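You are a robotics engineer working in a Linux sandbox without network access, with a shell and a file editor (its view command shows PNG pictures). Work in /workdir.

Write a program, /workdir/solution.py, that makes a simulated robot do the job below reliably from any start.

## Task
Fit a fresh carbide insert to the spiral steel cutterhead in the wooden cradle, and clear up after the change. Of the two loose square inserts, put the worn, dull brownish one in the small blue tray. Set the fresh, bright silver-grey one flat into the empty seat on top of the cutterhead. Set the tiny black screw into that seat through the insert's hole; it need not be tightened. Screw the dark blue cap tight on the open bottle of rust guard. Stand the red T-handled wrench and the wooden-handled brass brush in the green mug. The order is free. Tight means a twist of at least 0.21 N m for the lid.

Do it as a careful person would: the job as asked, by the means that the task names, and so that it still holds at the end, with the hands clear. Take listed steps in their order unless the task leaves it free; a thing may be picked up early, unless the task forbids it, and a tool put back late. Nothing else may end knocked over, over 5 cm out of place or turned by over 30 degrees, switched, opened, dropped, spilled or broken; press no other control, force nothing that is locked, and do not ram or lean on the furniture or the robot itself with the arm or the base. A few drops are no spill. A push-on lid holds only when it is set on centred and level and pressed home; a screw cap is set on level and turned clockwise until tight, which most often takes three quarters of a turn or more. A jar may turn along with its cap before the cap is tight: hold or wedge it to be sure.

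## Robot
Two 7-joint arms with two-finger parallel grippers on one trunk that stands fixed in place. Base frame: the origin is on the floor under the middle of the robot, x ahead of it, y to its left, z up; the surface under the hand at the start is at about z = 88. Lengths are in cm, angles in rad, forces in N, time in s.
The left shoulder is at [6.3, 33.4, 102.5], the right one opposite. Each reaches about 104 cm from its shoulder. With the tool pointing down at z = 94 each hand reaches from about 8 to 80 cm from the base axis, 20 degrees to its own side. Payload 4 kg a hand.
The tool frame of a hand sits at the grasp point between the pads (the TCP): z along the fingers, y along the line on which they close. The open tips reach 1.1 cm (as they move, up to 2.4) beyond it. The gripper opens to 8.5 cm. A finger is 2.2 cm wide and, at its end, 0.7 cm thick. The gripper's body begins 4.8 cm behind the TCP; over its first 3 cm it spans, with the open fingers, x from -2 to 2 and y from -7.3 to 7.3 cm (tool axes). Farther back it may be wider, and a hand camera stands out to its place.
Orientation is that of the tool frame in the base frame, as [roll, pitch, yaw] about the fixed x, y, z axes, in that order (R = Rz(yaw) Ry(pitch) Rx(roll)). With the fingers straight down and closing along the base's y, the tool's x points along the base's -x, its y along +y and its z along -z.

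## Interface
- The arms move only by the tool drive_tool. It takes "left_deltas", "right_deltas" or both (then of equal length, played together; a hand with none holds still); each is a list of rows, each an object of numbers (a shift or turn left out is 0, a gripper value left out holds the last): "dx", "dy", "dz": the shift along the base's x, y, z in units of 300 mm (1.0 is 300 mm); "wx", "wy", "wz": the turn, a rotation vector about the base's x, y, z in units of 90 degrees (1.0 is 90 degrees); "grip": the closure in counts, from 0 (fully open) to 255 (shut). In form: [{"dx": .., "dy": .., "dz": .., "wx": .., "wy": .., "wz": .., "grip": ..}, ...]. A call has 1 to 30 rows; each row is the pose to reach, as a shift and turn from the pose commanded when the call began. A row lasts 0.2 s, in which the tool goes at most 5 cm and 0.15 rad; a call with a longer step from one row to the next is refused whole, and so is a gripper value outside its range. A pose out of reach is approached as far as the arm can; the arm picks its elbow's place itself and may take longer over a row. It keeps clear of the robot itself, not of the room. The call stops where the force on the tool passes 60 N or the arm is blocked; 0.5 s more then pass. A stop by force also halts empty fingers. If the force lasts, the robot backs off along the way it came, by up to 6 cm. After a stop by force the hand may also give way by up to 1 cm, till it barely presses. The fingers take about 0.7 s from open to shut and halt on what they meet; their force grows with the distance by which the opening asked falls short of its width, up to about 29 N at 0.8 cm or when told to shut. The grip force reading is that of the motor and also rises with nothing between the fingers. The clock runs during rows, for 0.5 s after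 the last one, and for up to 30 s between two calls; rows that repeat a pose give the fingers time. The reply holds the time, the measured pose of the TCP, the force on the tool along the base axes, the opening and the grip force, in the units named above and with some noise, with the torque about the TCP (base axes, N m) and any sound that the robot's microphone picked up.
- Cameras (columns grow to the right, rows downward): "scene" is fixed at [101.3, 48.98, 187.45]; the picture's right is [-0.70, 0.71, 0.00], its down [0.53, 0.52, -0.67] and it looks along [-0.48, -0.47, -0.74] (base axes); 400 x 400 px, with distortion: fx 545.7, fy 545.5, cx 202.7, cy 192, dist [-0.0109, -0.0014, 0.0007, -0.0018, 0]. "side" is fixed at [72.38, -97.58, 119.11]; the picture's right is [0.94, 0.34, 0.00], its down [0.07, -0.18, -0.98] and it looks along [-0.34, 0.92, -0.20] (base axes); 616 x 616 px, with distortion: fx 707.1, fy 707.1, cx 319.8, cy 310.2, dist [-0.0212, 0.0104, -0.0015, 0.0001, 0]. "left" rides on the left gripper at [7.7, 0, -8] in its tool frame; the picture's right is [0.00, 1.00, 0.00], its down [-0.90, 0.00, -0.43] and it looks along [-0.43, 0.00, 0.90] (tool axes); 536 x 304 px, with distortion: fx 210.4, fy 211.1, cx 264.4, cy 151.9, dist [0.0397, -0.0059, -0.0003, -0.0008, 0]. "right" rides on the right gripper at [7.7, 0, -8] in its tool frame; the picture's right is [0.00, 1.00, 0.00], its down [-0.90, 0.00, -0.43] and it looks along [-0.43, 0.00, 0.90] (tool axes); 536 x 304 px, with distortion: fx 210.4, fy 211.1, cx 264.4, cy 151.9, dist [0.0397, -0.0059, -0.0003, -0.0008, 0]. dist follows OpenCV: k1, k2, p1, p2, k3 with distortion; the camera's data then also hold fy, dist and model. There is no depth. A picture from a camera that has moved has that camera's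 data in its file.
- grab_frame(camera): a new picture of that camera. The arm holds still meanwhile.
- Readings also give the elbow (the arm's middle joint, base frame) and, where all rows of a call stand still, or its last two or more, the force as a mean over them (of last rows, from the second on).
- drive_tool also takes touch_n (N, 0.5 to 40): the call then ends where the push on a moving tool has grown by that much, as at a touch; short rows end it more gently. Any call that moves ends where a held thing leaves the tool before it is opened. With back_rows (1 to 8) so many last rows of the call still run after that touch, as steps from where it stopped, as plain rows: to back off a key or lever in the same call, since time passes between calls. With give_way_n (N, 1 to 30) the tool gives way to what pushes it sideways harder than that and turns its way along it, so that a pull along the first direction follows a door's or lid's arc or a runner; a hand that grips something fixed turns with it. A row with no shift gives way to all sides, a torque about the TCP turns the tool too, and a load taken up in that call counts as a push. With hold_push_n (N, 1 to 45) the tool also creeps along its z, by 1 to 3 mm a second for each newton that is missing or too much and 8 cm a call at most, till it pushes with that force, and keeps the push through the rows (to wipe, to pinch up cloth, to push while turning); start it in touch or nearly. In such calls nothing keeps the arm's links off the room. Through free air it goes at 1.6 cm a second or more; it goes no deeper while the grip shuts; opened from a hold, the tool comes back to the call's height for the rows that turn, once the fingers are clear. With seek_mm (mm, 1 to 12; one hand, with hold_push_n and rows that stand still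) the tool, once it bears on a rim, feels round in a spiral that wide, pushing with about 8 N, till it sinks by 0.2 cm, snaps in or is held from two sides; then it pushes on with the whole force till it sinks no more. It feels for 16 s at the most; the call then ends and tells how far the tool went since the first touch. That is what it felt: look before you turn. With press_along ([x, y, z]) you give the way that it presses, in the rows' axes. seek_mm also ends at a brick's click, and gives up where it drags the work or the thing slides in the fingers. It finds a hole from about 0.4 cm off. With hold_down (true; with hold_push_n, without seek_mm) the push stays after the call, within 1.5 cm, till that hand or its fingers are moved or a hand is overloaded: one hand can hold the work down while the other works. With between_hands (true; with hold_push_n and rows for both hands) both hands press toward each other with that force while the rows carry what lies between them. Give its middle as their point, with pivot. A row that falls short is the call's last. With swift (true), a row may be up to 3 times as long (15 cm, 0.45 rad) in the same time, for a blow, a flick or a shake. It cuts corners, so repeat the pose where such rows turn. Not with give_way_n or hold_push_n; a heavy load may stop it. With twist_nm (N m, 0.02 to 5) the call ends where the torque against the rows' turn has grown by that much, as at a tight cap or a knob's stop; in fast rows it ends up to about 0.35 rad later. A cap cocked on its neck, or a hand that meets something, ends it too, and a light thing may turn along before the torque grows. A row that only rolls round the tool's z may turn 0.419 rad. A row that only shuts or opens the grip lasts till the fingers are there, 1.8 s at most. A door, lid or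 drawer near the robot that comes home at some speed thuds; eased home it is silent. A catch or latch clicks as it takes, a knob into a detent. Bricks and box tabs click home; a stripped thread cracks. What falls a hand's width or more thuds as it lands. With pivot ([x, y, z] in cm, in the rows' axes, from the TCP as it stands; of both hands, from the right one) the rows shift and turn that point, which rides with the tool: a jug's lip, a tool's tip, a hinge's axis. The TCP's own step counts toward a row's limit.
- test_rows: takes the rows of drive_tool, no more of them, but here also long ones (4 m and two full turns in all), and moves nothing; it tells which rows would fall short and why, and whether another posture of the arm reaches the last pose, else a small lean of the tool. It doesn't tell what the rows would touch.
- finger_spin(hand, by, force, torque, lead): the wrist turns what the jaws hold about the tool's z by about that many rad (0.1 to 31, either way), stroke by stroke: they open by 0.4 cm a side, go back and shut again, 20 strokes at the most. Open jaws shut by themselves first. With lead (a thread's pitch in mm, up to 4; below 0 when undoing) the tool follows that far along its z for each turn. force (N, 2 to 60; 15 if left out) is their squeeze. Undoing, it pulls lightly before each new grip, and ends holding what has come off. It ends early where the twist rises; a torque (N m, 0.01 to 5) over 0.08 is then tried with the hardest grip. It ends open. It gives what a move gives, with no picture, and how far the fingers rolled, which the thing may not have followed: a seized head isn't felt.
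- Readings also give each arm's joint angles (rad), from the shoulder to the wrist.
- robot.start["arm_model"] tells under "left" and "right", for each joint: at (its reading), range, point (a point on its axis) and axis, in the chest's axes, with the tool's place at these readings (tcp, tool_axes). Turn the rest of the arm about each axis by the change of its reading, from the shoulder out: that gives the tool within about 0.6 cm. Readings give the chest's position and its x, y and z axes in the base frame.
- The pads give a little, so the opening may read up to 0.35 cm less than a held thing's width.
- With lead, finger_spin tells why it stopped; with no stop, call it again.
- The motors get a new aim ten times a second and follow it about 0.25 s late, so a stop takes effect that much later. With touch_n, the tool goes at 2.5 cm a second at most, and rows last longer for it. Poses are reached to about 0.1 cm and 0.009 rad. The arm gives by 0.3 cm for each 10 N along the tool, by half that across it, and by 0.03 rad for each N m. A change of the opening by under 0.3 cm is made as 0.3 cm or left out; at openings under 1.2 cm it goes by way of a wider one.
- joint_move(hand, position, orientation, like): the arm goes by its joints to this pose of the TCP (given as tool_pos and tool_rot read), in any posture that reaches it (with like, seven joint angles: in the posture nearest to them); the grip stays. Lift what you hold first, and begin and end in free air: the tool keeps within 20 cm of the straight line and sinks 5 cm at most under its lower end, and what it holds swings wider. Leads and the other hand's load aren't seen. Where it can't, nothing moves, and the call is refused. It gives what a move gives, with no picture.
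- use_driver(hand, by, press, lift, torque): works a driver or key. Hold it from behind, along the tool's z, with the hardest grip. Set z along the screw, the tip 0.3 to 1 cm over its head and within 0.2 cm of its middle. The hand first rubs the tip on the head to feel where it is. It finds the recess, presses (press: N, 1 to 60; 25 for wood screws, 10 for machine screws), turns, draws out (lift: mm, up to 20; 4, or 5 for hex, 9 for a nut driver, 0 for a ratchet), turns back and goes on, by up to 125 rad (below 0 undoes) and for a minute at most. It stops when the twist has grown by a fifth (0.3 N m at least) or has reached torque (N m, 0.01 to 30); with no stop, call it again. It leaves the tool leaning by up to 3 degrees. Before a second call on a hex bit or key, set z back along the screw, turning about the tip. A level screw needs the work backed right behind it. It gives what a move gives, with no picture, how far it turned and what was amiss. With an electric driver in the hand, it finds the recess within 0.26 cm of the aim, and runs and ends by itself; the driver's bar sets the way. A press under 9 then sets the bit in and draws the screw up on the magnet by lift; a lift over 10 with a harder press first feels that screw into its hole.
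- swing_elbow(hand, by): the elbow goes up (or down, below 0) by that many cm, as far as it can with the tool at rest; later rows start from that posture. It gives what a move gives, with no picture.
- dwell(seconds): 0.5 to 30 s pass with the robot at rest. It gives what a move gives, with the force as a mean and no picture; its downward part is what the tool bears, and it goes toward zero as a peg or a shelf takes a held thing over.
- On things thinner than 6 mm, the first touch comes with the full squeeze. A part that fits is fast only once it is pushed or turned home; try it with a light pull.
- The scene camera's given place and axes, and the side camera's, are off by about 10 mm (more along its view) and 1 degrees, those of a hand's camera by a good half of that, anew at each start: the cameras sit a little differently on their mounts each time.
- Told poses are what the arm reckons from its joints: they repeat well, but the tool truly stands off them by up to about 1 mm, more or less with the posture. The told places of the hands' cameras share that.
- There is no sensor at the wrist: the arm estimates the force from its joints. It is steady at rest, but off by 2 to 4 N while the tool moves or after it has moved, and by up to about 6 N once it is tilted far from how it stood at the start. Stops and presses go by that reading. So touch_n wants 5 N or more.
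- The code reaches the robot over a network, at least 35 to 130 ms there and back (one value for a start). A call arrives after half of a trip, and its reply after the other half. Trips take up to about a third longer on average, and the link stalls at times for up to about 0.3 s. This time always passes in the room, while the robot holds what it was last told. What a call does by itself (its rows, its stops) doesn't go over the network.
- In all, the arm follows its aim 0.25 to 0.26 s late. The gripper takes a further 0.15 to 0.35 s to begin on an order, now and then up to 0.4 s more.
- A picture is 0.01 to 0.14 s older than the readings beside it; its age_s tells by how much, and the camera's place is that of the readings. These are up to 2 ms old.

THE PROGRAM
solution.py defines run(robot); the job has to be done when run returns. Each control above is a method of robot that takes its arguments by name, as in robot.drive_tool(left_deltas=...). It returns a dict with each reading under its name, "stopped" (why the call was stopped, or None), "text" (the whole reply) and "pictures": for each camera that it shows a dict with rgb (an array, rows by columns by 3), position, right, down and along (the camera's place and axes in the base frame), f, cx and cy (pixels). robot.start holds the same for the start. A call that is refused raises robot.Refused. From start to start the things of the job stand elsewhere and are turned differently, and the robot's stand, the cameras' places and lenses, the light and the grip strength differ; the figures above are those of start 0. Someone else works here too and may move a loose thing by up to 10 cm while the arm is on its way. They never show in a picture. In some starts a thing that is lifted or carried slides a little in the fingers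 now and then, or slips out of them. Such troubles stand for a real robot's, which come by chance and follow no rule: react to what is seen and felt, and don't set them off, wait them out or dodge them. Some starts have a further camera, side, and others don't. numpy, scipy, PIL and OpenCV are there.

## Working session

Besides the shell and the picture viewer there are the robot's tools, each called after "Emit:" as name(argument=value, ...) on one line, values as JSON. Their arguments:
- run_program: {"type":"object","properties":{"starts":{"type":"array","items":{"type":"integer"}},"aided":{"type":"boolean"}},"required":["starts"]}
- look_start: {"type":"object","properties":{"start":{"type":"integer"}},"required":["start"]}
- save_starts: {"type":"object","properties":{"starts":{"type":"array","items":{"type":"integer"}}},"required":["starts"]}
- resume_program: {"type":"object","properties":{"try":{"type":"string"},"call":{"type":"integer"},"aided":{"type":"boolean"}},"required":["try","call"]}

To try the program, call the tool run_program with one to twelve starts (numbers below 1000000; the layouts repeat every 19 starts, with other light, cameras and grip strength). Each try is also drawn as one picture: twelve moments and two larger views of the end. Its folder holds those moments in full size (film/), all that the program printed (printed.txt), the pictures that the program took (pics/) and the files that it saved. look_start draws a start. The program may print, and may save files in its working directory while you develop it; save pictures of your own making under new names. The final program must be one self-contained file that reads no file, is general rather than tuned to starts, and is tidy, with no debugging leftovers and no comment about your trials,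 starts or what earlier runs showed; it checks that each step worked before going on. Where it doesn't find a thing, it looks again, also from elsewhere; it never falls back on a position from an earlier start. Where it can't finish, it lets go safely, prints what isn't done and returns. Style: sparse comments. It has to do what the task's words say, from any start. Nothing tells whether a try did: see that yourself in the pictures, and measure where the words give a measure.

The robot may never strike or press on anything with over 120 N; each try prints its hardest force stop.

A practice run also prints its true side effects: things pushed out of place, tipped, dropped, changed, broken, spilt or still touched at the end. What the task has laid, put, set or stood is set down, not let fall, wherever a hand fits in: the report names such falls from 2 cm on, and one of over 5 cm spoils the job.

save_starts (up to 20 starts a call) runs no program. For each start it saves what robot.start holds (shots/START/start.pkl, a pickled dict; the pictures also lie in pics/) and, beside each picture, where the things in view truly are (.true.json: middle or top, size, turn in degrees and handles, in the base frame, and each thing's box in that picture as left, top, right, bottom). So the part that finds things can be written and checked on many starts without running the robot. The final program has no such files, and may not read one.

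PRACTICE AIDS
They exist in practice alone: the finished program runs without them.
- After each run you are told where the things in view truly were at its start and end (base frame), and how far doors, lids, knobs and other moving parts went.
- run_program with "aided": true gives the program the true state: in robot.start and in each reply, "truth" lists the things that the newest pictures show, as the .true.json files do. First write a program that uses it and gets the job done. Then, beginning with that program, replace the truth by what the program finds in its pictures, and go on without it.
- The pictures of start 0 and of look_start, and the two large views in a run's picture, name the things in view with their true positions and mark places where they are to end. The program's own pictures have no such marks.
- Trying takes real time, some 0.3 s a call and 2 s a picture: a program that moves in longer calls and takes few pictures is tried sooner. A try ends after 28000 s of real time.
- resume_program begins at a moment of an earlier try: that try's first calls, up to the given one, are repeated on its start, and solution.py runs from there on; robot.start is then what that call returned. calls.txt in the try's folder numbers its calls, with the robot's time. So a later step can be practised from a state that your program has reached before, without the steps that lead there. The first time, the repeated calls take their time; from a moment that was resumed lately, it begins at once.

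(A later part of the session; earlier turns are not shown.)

Emit:
run_program(starts=[3013,3014,3015,3016,3017,3018,3019,40111,512345,777001,88002,199933])

```text
start 3013: the program ran to its end; ended at 480 s after 214 calls; force stops 0; side effects: none; picture: runs/075_start3013/film.png
truly, at the start (base frame, cm): worn carbide insert middle [39.8, -5.7, 88.1], turned -79.0 degrees; insert tray middle [59.5, -6.9, 88.8], turned 148.0 degrees; carbide insert middle [41.0, -9.5, 88.1], turned 176.0 degrees; top insert seat top [47.9, 17.0, 95.2], turned -108.0 degrees; insert screw middle [48.4, -4.0, 88.4], turned 1.0 degrees; rust guard bottle middle [27.4, -37.8, 96.1], turned -112.0 degrees; star wrench middle [76.7, -12.3, 88.9], turned -73.0 degrees; mug top [32.2, 33.7, 88.7], turned -110.0 degrees; brass brush middle [56.1, 16.9, 88.9], turned -87.0 degrees; helical cutterhead middle [47.9, 18.0, 92.3], turned -90.0 degrees; cutterhead cradle middle [47.9, 17.0, 90.3], turned -90.0 degrees; polishing block middle [48.4, -16.0, 89.6], turned -5.0 degrees; mug middle [31.6, 32.0, 92.7], turned -110.0 degrees; walnut panel middle [50.9, -29.0, 88.9], turned -90.0 degrees; lid middle [25.0, -15.0, 88.8], turned -90.0 degrees; bench dog middle [63.4, 22.0, 89.1], turned -10.0 degrees
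truly, at the end (base frame, cm): worn carbide insert middle [59.4, -6.9, 88.5], turned -167.0 degrees; insert tray middle [59.5, -6.9, 88.8], turned 148.0 degrees; carbide insert middle [48.0, 17.0, 95.4], turned 162.0 degrees; top insert seat top [47.9, 17.0, 95.2], turned -108.0 degrees; insert screw middle [47.9, 17.0, 95.5], turned 28.0 degrees; rust guard bottle middle [27.4, -37.8, 96.1], turned -112.0 degrees; star wrench middle [31.6, 33.5, 94.3], turned -166.0 degrees; mug top [32.2, 33.7, 88.7], turned -109.0 degrees; brass brush middle [33.8, 33.8, 98.7], turned 34.0 degrees; lid middle [27.4, -37.8, 103.8], turned 0.0 degrees; wax tin lid middle [40.4, -55.0, 91.6], turned -90.0 degrees; beech blank middle [27.4, -53.0, 90.0], turned -85.0 degrees; wax tin middle [40.4, -55.0, 89.9], turned -90.0 degrees; wooden mallet middle [39.4, -71.0, 91.0], turned 2.0 degrees; mug middle [31.6, 32.0, 92.7], turned -109.0 degrees; waterstone middle [47.4, 46.0, 89.8], turned -90.0 degrees
all done

start 3014: the program ran to its end; ended at 478 s after 212 calls; force stops 0; side effects: none; picture: runs/075_start3014/film.png
truly, at the start (base frame, cm): worn carbide insert middle [26.7, -10.4, 88.1], turned 45.0 degrees; insert tray middle [43.4, -29.2, 88.8], turned -123.0 degrees; carbide insert middle [50.5, -8.4, 88.1], turned 64.0 degrees; top insert seat top [52.9, 12.0, 95.2], turned -108.0 degrees; insert screw middle [42.9, -14.9, 88.4], turned 164.0 degrees; rust guard bottle middle [41.9, -41.7, 96.1], turned 177.0 degrees; star wrench middle [78.1, -21.3, 88.9], turned -91.0 degrees; mug top [30.1, 26.3, 88.7], turned 41.0 degrees; brass brush middle [61.1, 11.9, 88.9], turned -87.0 degrees; helical cutterhead middle [52.9, 13.0, 92.3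], turned -90.0 degrees; mug middle [31.4, 27.5, 92.7], turned 41.0 degrees; lid middle [30.0, -20.0, 88.8], turned -90.0 degrees; cutterhead cradle middle [52.9, 12.0, 90.3], turned -90.0 degrees; polishing block middle [53.4, -21.0, 89.6], turned -5.0 degrees; walnut panel middle [55.9, -34.0, 88.9], turned -90.0 degrees
truly, at the end (base frame, cm): worn carbide insert middle [43.3, -29.4, 88.5], turned 57.0 degrees; insert tray middle [43.4, -29.2, 88.8], turned -123.0 degrees; carbide insert middle [53.0, 12.0, 95.4], turned 73.0 degrees; top insert seat top [52.9, 12.0, 95.2], turned -108.0 degrees; insert screw middle [52.9, 12.0, 95.5], turned -129.0 degrees; rust guard bottle middle [41.8, -41.8, 96.1], turned 178.0 degrees; star wrench middle [29.2, 25.8, 94.3], turned -152.0 degrees; mug top [30.1, 26.3, 88.7], turned 41.0 degrees; brass brush middle [32.3, 25.7, 98.7], turned 134.0 degrees; lid middle [41.8, -41.8, 103.8], turned 46.0 degrees; beech blank middle [32.4, -58.0, 90.0], turned -85.0 degrees; wax tin lid middle [45.4, -60.0, 91.6], turned -90.0 degrees; wax tin middle [45.4, -60.0, 89.9], turned -90.0 degrees; pine board middle [41.4, 79.0, 89.4], turned -90.0 degrees; sanding block middle [53.4, -50.0, 89.5], turned -5.0 degrees; wooden mallet middle [44.4, -76.0, 91.0], turned 2.0 degrees
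all done

start 3015: the program ran to its end; ended at 535 s after 250 calls; force stops 0; side effects: none; picture: runs/075_start3015/film.png
truly, at the start (base frame, cm): worn carbide insert middle [31.6, -6.3, 88.1], turned 89.0 degrees; insert tray middle [71.2, -30.9, 88.8], turned -45.0 degrees; carbide insert middle [29.1, -11.7, 88.1], turned 82.0 degrees; top insert seat top [52.9, 7.0, 95.2], turned -108.0 degrees; insert screw middle [41.4, 11.0, 88.4], turned -79.0 degrees; rust guard bottle middle [27.0, -35.4, 96.1], turned -160.0 degrees; star wrench middle [83.0, -13.6, 88.9], turned 180.0 degrees; mug top [33.3, 28.5, 88.7], turned 17.0 degrees; brass brush middle [61.1, 6.9, 88.9], turned -87.0 degrees; helical cutterhead middle [52.9, 8.0, 92.3], turned -90.0 degrees; cutterhead cradle middle [52.9, 7.0, 90.3], turned -90.0 degrees; lid middle [30.0, -25.0, 88.8], turned -90.0 degrees; polishing block middle [53.4, -26.0, 89.6], turned -5.0 degrees; mug middle [35.0, 29.0, 92.7], turned 17.0 degrees; walnut panel middle [55.9, -39.0, 88.9], turned -90.0 degrees; bench dog middle [68.4, 11.9, 89.1], turned -10.0 degrees
truly, at the end (base frame, cm): worn carbide insert middle [71.1, -30.8, 88.5], turned -45.0 degrees; insert tray middle [71.2, -30.9, 88.8], turned -45.0 degrees; carbide insert middle [52.9, 7.0, 95.4], turned 162.0 degrees; top insert seat top [52.9, 7.0, 95.2], turned -108.0 degrees; insert screw middle [52.9, 7.0, 95.5], turned -180.0 degrees; rust guard bottle middle [27.0, -35.3, 96.1], turned -164.0 degrees; star wrench middle [32.5, 28.6, 94.3], turned 179.0 degrees; mug top [33.3, 28.5, 88.7], turned 17.0 degrees; brass brush middle [34.7, 28.7, 98.7], turned -5.0 degrees; lid middle [27.0, -35.3, 103.9],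 turned 7.0 degrees; beech blank middle [32.4, -63.0, 90.0], turned -85.0 degrees; wax tin lid middle [45.4, -65.0, 91.6], turned -90.0 degrees; wax tin middle [45.4, -65.0, 89.9], turned -90.0 degrees; pine board middle [41.5, 74.0, 89.4], turned -90.0 degrees; sanding block middle [53.4, -55.0, 89.5], turned -5.0 degrees; mug middle [35.0, 29.0, 92.7], turned 17.0 degrees
all done

start 3016: the program ran to its end; ended at 553 s after 248 calls; force stops 0; side effects: none; picture: runs/075_start3016/film.png
truly, at the start (base frame, cm): worn carbide insert middle [33.8, -7.9, 88.1], turned 175.0 degrees; insert tray middle [50.5, -13.9, 88.8], turned -169.0 degrees; carbide insert middle [35.0, -37.5, 88.1], turned 43.0 degrees; top insert seat top [52.9, 7.0, 95.2], turned -108.0 degrees; insert screw middle [31.8, -8.9, 88.4], turned -147.0 degrees; rust guard bottle middle [36.3, -48.8, 96.1], turned -80.0 degrees; star wrench middle [70.7, -23.6, 88.9], turned 22.0 degrees; mug top [36.8, 25.6, 88.7], turned -172.0 degrees; brass brush middle [61.1, 6.9, 88.9], turned -87.0 degrees; helical cutterhead middle [52.9, 8.0, 92.3], turned -90.0 degrees; cutterhead cradle middle [52.9, 7.0, 90.3], turned -90.0 degrees; mug middle [35.0, 25.3, 92.7], turned -172.0 degrees; bench dog middle [68.4, 11.9, 89.1], turned -10.0 degrees; bench dog middle [69.2, -4.1, 89.1], turned 5.0 degrees; lid middle [30.0, -25.0, 88.8], turned -90.0 degrees; polishing block middle [53.4, -26.0, 89.6], turned -5.0 degrees
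truly, at the end (base frame, cm): worn carbide insert middle [55.3, -17.0, 88.5], turned -77.0 degrees; insert tray middle [55.3, -17.0, 88.8], turned -167.0 degrees; carbide insert middle [52.9, 7.0, 95.4], turned -108.0 degrees; top insert seat top [52.9, 7.0, 95.2], turned -108.0 degrees; insert screw middle [52.9, 7.0, 95.5], turned -51.0 degrees; rust guard bottle middle [36.4, -48.8, 96.1], turned -79.0 degrees; star wrench middle [36.6, 26.3, 94.3], turned 90.0 degrees; mug top [36.8, 25.6, 88.7], turned -172.0 degrees; brass brush middle [36.0, 24.4, 98.7], turned 20.0 degrees; lid middle [36.4, -48.8, 103.8], turned 92.0 degrees; beech blank middle [32.4, -63.0, 90.0], turned -85.0 degrees; wax tin lid middle [45.4, -65.0, 91.6], turned -90.0 degrees; wax tin middle [45.4, -65.0, 89.9], turned -90.0 degrees; pine board middle [41.5, 74.0, 89.4], turned -90.0 degrees; sanding block middle [53.4, -55.0, 89.5], turned -5.0 degrees; low-angle block plane middle [58.4, 63.5, 90.6], turned -86.0 degrees
no way to bring the worn to the tray
all done

start 3017: the program ran to its end; ended at 533 s after 242 calls; force stops 0; side effects: none; picture: runs/075_start3017/film.png
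truly, at the start (base frame, cm): worn carbide insert middle [44.0, 1.8, 88.1], turned 38.0 degrees; insert tray middle [31.3, -8.2, 88.8], turned 159.0 degrees; carbide insert middle [41.7, 3.5, 88.1], turned 45.0 degrees; top insert seat top [52.9, 12.0, 95.2], turned -108.0 degrees; insert screw middle [40.4, -10.0, 88.4], turned 128.0 degrees; rust guard bottle middle [39.4, -42.6, 96.1], turned -51.0 degrees; star wrench middle [69.3, -19.4, 88.9], turned 65.0 degrees; mug top [38.8, 43.9, 88.7], turned 127.0 degrees; brass brush middle [61.1, 11.9, 88.9], turned -87.0 degrees; helical cutterhead middle [52.9, 13.0, 92.3], turned -90.0 degrees; lid middle [30.0, -20.0, 88.8], turned -90.0 degrees; cutterhead cradle middle [52.9, 12.0, 90.3], turned -90.0 degrees; polishing block middle [53.4, -21.0, 89.6], turned -5.0 degrees; walnut panel middle [55.9, -34.0, 88.9], turned -90.0 degrees; sanding block middle [53.4, -50.0, 89.5], turned -5.0 degrees; bench dog middle [68.4, 16.9, 89.1], turned -10.0 degrees
truly, at the end (base frame, cm): worn carbide insert middle [31.3, -8.2, 88.5], turned 69.0 degrees; insert tray middle [31.3, -8.2, 88.8], turned 159.0 degrees; carbide insert middle [52.9, 11.9, 95.4], turned 72.0 degrees; top insert seat top [52.9, 12.0, 95.2], turned -108.0 degrees; rust guard bottle middle [39.3, -42.6, 96.1], turned -52.0 degrees; star wrench middle [38.0, 43.8, 94.3], turned -167.0 degrees; mug top [38.8, 43.9, 88.7], turned 127.0 degrees; brass brush middle [40.1, 43.5, 98.7], turned -161.0 degrees; lid middle [39.3, -42.6, 103.9], turned -42.0 degrees; beech blank middle [32.4, -58.0, 90.0], turned -85.0 degrees; mug middle [37.7, 45.3, 92.7], turned 127.0 degrees; wax tin lid middle [45.4, -60.0, 91.6], turned -90.0 degrees; wax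 tin middle [45.4, -60.0, 89.9], turned -90.0 degrees; pine board middle [41.5, 79.0, 89.4], turned -90.0 degrees; sanding block middle [53.4, -50.0, 89.5], turned -5.0 degrees; waterstone middle [52.4, 41.0, 89.8], turned -90.0 degrees
all done

start 3018: the program ran to its end; ended at 453 s after 208 calls; force stops 0; side effects: none; picture: runs/075_start3018/film.png
truly, at the start (base frame, cm): worn carbide insert middle [26.6, -7.3, 88.1], turned -178.0 degrees; insert tray middle [43.6, -12.1, 88.8], turned 94.0 degrees; carbide insert middle [35.0, -19.6, 88.1], turned 84.0 degrees; top insert seat top [52.9, 7.0, 95.2], turned -108.0 degrees; insert screw middle [44.0, -1.4, 88.4], turned -109.0 degrees; rust guard bottle middle [25.0, -40.1, 96.1], turned 8.0 degrees; star wrench middle [64.2, -18.6, 88.9], turned -163.0 degrees; mug top [32.5, 25.1, 88.7], turned 33.0 degrees; brass brush middle [61.1, 6.9, 88.9], turned -87.0 degrees; helical cutterhead middle [52.9, 8.0, 92.3], turned -90.0 degrees; lid middle [30.0, -25.0, 88.8], turned -90.0 degrees; mug middle [34.0, 26.1, 92.7], turned 33.0 degrees; cutterhead cradle middle [52.9, 7.0, 90.3], turned -90.0 degrees; polishing block middle [53.4, -26.0, 89.6], turned -5.0 degrees; walnut panel middle [55.9, -39.0, 88.9], turned -90.0 degrees; bench dog middle [68.4, 11.9, 89.1], turned -10.0 degrees
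truly, at the end (base frame, cm): worn carbide insert middle [52.4, -13.1, 88.5], turned 101.0 degrees; insert tray middle [52.4, -13.1, 88.8], turned 102.0 degrees; carbide insert middle [53.0, 7.0, 95.4], turned 162.0 degrees; top insert seat top [52.9, 7.0, 95.2], turned -108.0 degrees; insert screw middle [52.9, 7.0, 95.5], turned -44.0 degrees; rust guard bottle middle [24.9, -40.1, 96.1], turned 8.0 degrees; star wrench middle [31.5, 25.0, 94.4], turned 179.0 degrees; mug top [32.5, 25.1, 88.7], turned 33.0 degrees; brass brush middle [34.6, 23.9, 98.6], turned 132.0 degrees; lid middle [24.9, -40.1, 103.9], turned 2.0 degrees; beech blank middle [32.4, -63.0, 90.0], turned -85.0 degrees; wax tin lid middle [45.4, -65.0, 91.6], turned -90.0 degrees; wax tin middle [45.4, -65.0, 89.9], turned -90.0 degrees; pine board middle [41.5, 74.0, 89.4], turned -90.0 degrees; sanding block middle [53.4, -55.0, 89.5], turned -5.0 degrees; low-angle block plane middle [58.4, 63.5, 90.6], turned -86.0 degrees
all done

start 3019: the program ran to its end; ended at 578 s after 265 calls; force stops 0; side effects: none; picture: runs/075_start3019/film.png
truly, at the start (base frame, cm): worn carbide insert middle [39.5, 3.2, 88.1], turned 137.0 degrees; insert tray middle [48.6, -11.0, 88.8], turned 66.0 degrees; carbide insert middle [52.3, -31.6, 88.1], turned -131.0 degrees; top insert seat top [57.9, 12.0, 95.2], turned -108.0 degrees; insert screw middle [29.6, 13.8, 88.4], turned -162.0 degrees; rust guard bottle middle [39.6, -33.2, 96.1], turned -13.0 degrees; star wrench middle [78.6, -17.7, 88.9], turned 146.0 degrees; mug top [32.1, 26.1, 88.7], turned 99.0 degrees; brass brush middle [66.1, 11.9, 88.9], turned -87.0 degrees; mug middle [31.8, 27.9, 92.7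], turned 99.0 degrees; helical cutterhead middle [57.9, 13.0, 92.3], turned -90.0 degrees; lid middle [35.0, -20.0, 88.8], turned -90.0 degrees; cutterhead cradle middle [57.9, 12.0, 90.3], turned -90.0 degrees; polishing block middle [58.4, -21.0, 89.6], turned -5.0 degrees; waterstone middle [57.4, 41.0, 89.8], turned -90.0 degrees
truly, at the end (base frame, cm): worn carbide insert middle [48.6, -11.1, 88.5], turned 111.0 degrees; insert tray middle [48.6, -11.0, 88.8], turned 66.0 degrees; carbide insert middle [58.0, 11.9, 95.4], turned 161.0 degrees; top insert seat top [58.0, 12.0, 95.2], turned -108.0 degrees; insert screw middle [58.0, 12.0, 95.5], turned 94.0 degrees; rust guard bottle middle [39.4, -33.2, 96.1], turned -13.0 degrees; star wrench middle [32.5, 26.0, 94.3], turned -31.0 degrees; mug top [32.1, 26.1, 88.7], turned 99.0 degrees; brass brush middle [31.3, 27.8, 98.7], turned -2.0 degrees; lid middle [39.4, -33.2, 103.8], turned -89.0 degrees; beech blank middle [37.4, -58.0, 90.0], turned -85.0 degrees; wax tin lid middle [50.4, -60.0, 91.6], turned -90.0 degrees; wax tin middle [50.4, -60.0, 89.9], turned -90.0 degrees; mug middle [31.8, 27.9, 92.7], turned 99.0 degrees; sanding block middle [58.4, -50.0, 89.5], turned -5.0 degrees
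all done

start 40111: the program ran to its end; ended at 572 s after 269 calls; force stops 0; side effects: none; picture: runs/075_start40111/film.png
truly, at the start (base frame, cm): worn carbide insert middle [31.0, 19.6, 88.1], turned 140.0 degrees; insert tray middle [52.1, -3.2, 88.8], turned 179.0 degrees; carbide insert middle [39.9, -11.5, 88.1], turned 64.0 degrees; top insert seat top [52.9, 22.0, 95.2], turned -108.0 degrees; insert screw middle [50.4, 2.4, 88.4], turned 20.0 degrees; rust guard bottle middle [26.3, -17.6, 96.1], turned -30.0 degrees; star wrench middle [78.1, 0.0, 88.9], turned 164.0 degrees; mug top [32.8, 12.2, 88.7], turned -179.0 degrees; brass brush middle [61.1, 21.9, 88.9], turned -87.0 degrees; helical cutterhead middle [52.9, 23.0, 92.3], turned -90.0 degrees; mug middle [31.0, 12.2, 92.7], turned -179.0 degrees; cutterhead cradle middle [52.9, 22.0, 90.3], turned -90.0 degrees; lid middle [30.0, -10.0, 88.8], turned -90.0 degrees; polishing block middle [53.4, -11.0, 89.6], turned -5.0 degrees; bench dog middle [68.4, 27.0, 89.1], turned -10.0 degrees; walnut panel middle [55.9, -24.0, 88.9], turned -90.0 degrees
truly, at the end (base frame, cm): worn carbide insert middle [52.1, -3.3, 88.5], turned 43.0 degrees; insert tray middle [52.1, -3.2, 88.8], turned 179.0 degrees; carbide insert middle [52.9, 22.0, 95.4], turned 162.0 degrees; top insert seat top [52.9, 22.0, 95.2], turned -108.0 degrees; insert screw middle [52.9, 22.0, 95.5], turned 24.0 degrees; rust guard bottle middle [26.2, -17.6, 96.1], turned -30.0 degrees; star wrench middle [32.6, 13.3, 94.3], turned 120.0 degrees; mug top [32.8, 12.2, 88.7], turned -179.0 degrees; brass brush middle [33.3, 11.1, 98.7], turned 115.0 degrees; beech blank middle [32.4, -48.0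, 90.0], turned -85.0 degrees; wax tin lid middle [45.4, -50.0, 91.6], turned -90.0 degrees; wax tin middle [45.4, -50.0, 89.9], turned -90.0 degrees; wooden mallet middle [44.4, -66.0, 91.0], turned 2.0 degrees; waterstone middle [52.4, 51.0, 89.8], turned -90.0 degrees; beeswax puck middle [56.4, -52.0, 89.1], turned -90.0 degrees; lid middle [26.2, -17.6, 103.9], turned -22.0 degrees
all done

start 512345: the program ran to its end; ended at 468 s after 215 calls; force stops 0; side effects: none; picture: runs/075_start512345/film.png
truly, at the start (base frame, cm): worn carbide insert middle [21.6, 8.5, 88.1], turned 54.0 degrees; insert tray middle [36.6, -14.5, 88.8], turned -20.0 degrees; carbide insert middle [25.7, 6.1, 88.1], turned 17.0 degrees; top insert seat top [47.9, 12.0, 95.2], turned -108.0 degrees; rust guard bottle middle [25.1, -8.3, 96.1], turned -158.0 degrees; star wrench middle [60.0, -13.4, 88.9], turned 13.0 degrees; mug top [25.4, 41.4, 88.7], turned -8.0 degrees; brass brush middle [56.1, 11.9, 88.9], turned -87.0 degrees; helical cutterhead middle [47.9, 13.0, 92.3], turned -90.0 degrees; polishing block middle [48.4, -21.0, 89.6], turned -5.0 degrees; cutterhead cradle middle [47.9, 12.0, 90.3], turned -90.0 degrees; lid middle [25.0, -20.0, 88.8], turned -90.0 degrees; walnut panel middle [50.9, -34.0, 88.9], turned -90.0 degrees; waterstone middle [47.4, 41.0, 89.8], turned -90.0 degrees; bench dog middle [63.4, 17.0, 89.1], turned -10.0 degrees; mug middle [27.2, 41.2, 92.7], turned -8.0 degrees
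truly, at the end (base frame, cm): worn carbide insert middle [36.5, -14.4, 88.5], turned -20.0 degrees; insert tray middle [36.6, -14.5, 88.8], turned -20.0 degrees; carbide insert middle [47.9, 12.0, 95.4], turned 72.0 degrees; top insert seat top [47.9, 12.0, 95.2], turned -108.0 degrees; rust guard bottle middle [25.0, -8.3, 96.1], turned -157.0 degrees; star wrench middle [24.9, 41.8, 94.3], turned 150.0 degrees; mug top [25.4, 41.4, 88.7], turned -8.0 degrees; brass brush middle [25.5, 39.0, 98.6], turned 56.0 degrees; wax tin lid middle [40.4, -60.0, 91.6], turned -90.0 degrees; beech blank middle [27.4, -58.0, 90.0], turned -85.0 degrees; mug middle [27.2, 41.2, 92.7], turned -8.0 degrees; wax tin middle [40.4, -60.0, 89.9], turned -90.0 degrees; sanding block middle [48.4, -50.0, 89.5], turned -5.0 degrees; pine board middle [36.4, 79.0, 89.4], turned -90.0 degrees; beeswax puck middle [51.4, -62.0, 89.1], turned -90.0 degrees; wooden mallet middle [39.4, -76.0, 91.0], turned 2.0 degrees
all done

start 777001: the program ran to its end; ended at 490 s after 225 calls; force stops 0; side effects: none; picture: runs/075_start777001/film.png
truly, at the start (base frame, cm): worn carbide insert middle [44.0, 1.8, 88.1], turned 38.0 degrees; insert tray middle [31.3, -8.2, 88.8], turned 159.0 degrees; carbide insert middle [41.7, 3.5, 88.1], turned 45.0 degrees; top insert seat top [52.9, 12.0, 95.2], turned -108.0 degrees; insert screw middle [40.4, -10.0, 88.4], turned 128.0 degrees; rust guard bottle middle [39.4, -42.6, 96.1], turned -51.0 degrees; star wrench middle [69.3, -19.4, 88.9], turned 65.0 degrees; mug top [38.8, 43.9, 88.7], turned 127.0 degrees; brass brush middle [61.1, 11.9, 88.9], turned -87.0 degrees; polishing block middle [53.4, -21.0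, 89.6], turned -5.0 degrees; lid middle [30.0, -20.0, 88.8], turned -90.0 degrees; helical cutterhead middle [52.9, 13.0, 92.3], turned -90.0 degrees; cutterhead cradle middle [52.9, 12.0, 90.3], turned -90.0 degrees; walnut panel middle [55.9, -34.0, 88.9], turned -90.0 degrees; mug middle [37.7, 45.3, 92.7], turned 127.0 degrees; sanding block middle [53.4, -50.0, 89.5], turned -5.0 degrees
truly, at the end (base frame, cm): worn carbide insert middle [31.3, -8.2, 88.5], turned 115.0 degrees; insert tray middle [31.3, -8.2, 88.8], turned 159.0 degrees; carbide insert middle [52.9, 12.0, 95.4], turned 72.0 degrees; top insert seat top [52.9, 12.0, 95.2], turned -108.0 degrees; insert screw middle [52.9, 12.0, 95.5], turned 148.0 degrees; rust guard bottle middle [39.4, -42.5, 96.1], turned -53.0 degrees; star wrench middle [38.1, 43.7, 94.3], turned -166.0 degrees; mug top [38.8, 43.9, 88.7], turned 127.0 degrees; brass brush middle [40.1, 43.8, 98.7], turned -163.0 degrees; lid middle [39.4, -42.5, 103.8], turned 43.0 degrees; beech blank middle [32.4, -58.0, 90.0], turned -85.0 degrees; mug middle [37.7, 45.3, 92.7], turned 127.0 degrees; wax tin lid middle [45.4, -60.0, 91.6], turned -90.0 degrees; wax tin middle [45.4, -60.0, 89.9], turned -90.0 degrees; sanding block middle [53.4, -50.0, 89.5], turned -5.0 degrees; pine board middle [41.5, 79.0, 89.4], turned -90.0 degrees
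all done

start 88002: the program ran to its end; ended at 513 s after 232 calls; force stops 0; side effects: none; picture: runs/075_start88002/film.png
truly, at the start (base frame, cm): worn carbide insert middle [31.6, -6.3, 88.1], turned 89.0 degrees; insert tray middle [71.2, -30.9, 88.8], turned -45.0 degrees; carbide insert middle [29.1, -11.7, 88.1], turned 82.0 degrees; top insert seat top [52.9, 7.0, 95.2], turned -108.0 degrees; insert screw middle [41.4, 11.0, 88.4], turned -79.0 degrees; rust guard bottle middle [27.0, -35.4, 96.1], turned -160.0 degrees; star wrench middle [83.0, -13.6, 88.9], turned 180.0 degrees; mug top [33.3, 28.5, 88.7], turned 17.0 degrees; brass brush middle [61.1, 6.9, 88.9], turned -87.0 degrees; lid middle [30.0, -25.0, 88.8], turned -90.0 degrees; polishing block middle [53.4, -26.0, 89.6], turned -5.0 degrees; helical cutterhead middle [52.9, 8.0, 92.3], turned -90.0 degrees; mug middle [35.0, 29.0, 92.7], turned 17.0 degrees; cutterhead cradle middle [52.9, 7.0, 90.3], turned -90.0 degrees; walnut panel middle [55.9, -39.0, 88.9], turned -90.0 degrees; sanding block middle [53.4, -55.0, 89.5], turned -5.0 degrees
truly, at the end (base frame, cm): worn carbide insert middle [71.3, -31.0, 88.5], turned 136.0 degrees; insert tray middle [71.2, -30.9, 88.8], turned -45.0 degrees; carbide insert middle [52.9, 7.0, 95.4], turned 73.0 degrees; top insert seat top [52.9, 7.0, 95.2], turned -108.0 degrees; insert screw middle [52.9, 7.0, 95.5], turned 159.0 degrees; rust guard bottle middle [27.0, -35.3, 96.1], turned -162.0 degrees; star wrench middle [34.0, 28.4, 94.3], turned -16.0 degrees; mug top [33.3, 28.5, 88.7], turned 17.0 degrees; brass brush middle [30.8, 28.6, 98.6], turned 15.0 degrees; lid middle [27.0, -35.3, 103.9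], turned 0.0 degrees; beech blank middle [32.4, -63.0, 90.0], turned -85.0 degrees; wax tin lid middle [45.4, -65.0, 91.6], turned -90.0 degrees; wax tin middle [45.4, -65.0, 89.9], turned -90.0 degrees; sanding block middle [53.4, -55.0, 89.5], turned -5.0 degrees; mug middle [35.0, 29.0, 92.7], turned 17.0 degrees; beeswax puck middle [56.4, -67.0, 89.1], turned -90.0 degrees
all done

start 199933: the program ran to its end; ended at 612 s after 271 calls; force stops 0; side effects: none; picture: runs/075_start199933/film.png
truly, at the start (base frame, cm): worn carbide insert middle [44.0, 1.8, 88.1], turned 38.0 degrees; insert tray middle [31.3, -8.2, 88.8], turned 159.0 degrees; carbide insert middle [41.7, 3.5, 88.1], turned 45.0 degrees; top insert seat top [52.9, 12.0, 95.2], turned -108.0 degrees; insert screw middle [40.4, -10.0, 88.4], turned 128.0 degrees; rust guard bottle middle [39.4, -42.6, 96.1], turned -51.0 degrees; star wrench middle [69.3, -19.4, 88.9], turned 65.0 degrees; mug top [38.8, 43.9, 88.7], turned 127.0 degrees; brass brush middle [61.1, 11.9, 88.9], turned -87.0 degrees; helical cutterhead middle [52.9, 13.0, 92.3], turned -90.0 degrees; lid middle [30.0, -20.0, 88.8], turned -90.0 degrees; polishing block middle [53.4, -21.0, 89.6], turned -5.0 degrees; cutterhead cradle middle [52.9, 12.0, 90.3], turned -90.0 degrees; walnut panel middle [55.9, -34.0, 88.9], turned -90.0 degrees; sanding block middle [53.4, -50.0, 89.5], turned -5.0 degrees; bench dog middle [68.4, 16.9, 89.1], turned -10.0 degrees
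truly, at the end (base frame, cm): worn carbide insert middle [31.3, -8.1, 88.5], turned -67.0 degrees; insert tray middle [31.3, -8.2, 88.8], turned 159.0 degrees; carbide insert middle [53.0, 12.0, 95.4], turned 72.0 degrees; top insert seat top [52.9, 12.0, 95.2], turned -108.0 degrees; insert screw middle [52.9, 12.0, 95.5], turned 97.0 degrees; rust guard bottle middle [39.4, -42.7, 96.1], turned -51.0 degrees; star wrench middle [38.6, 43.9, 94.6], turned -163.0 degrees; mug top [38.8, 43.9, 88.7], turned 127.0 degrees; brass brush middle [40.4, 44.0, 98.7], turned 32.0 degrees; lid middle [39.4, -42.7, 103.9], turned 168.0 degrees; beech blank middle [32.4, -58.0, 90.0], turned -85.0 degrees; mug middle [37.7, 45.3, 92.7], turned 127.0 degrees; wax tin lid middle [45.4, -60.0, 91.6], turned -90.0 degrees; wax tin middle [45.4, -60.0, 89.9], turned -90.0 degrees; sanding block middle [53.4, -50.0, 89.5], turned -5.0 degrees; wooden mallet middle [44.4, -76.0, 91.0], turned 2.0 degrees
the cap slipped out
all done
```

```bash
cd /workdir && python3 tools/verify.py 075; for d in runs/074* runs/075*; do echo "$d: $(tr '\n' '|' < $d/printed.txt | cut -c1-300)"; done
```

```text
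runs/074_start3001: all done|
runs/074_start3002: all done|
runs/074_start3003: all done|
runs/074_start3004: the brush slipped out|all done|
runs/074_start3005: all done|
runs/074_start3006: the worn slipped out|the worn slipped out|all done|
runs/074_start3007: all done|
runs/074_start3008: the worn slipped out|all done|
runs/074_start3009: all done|
runs/074_start3010: the brush slipped out|all done|
runs/074_start3011: all done|
runs/074_start3012: all done|
runs/075_start199933: the cap slipped out|all done|
runs/075_start3013: all done|
runs/075_start3014: all done|
runs/075_start3015: all done|
runs/075_start3016: no way to bring the worn to the tray|all done|
runs/075_start3017: all done|
runs/075_start3018: all done|
runs/075_start3019: all done|
runs/075_start40111: all done|
runs/075_start512345: all done|
runs/075_start777001: all done|
runs/075_start88002: all done|
```

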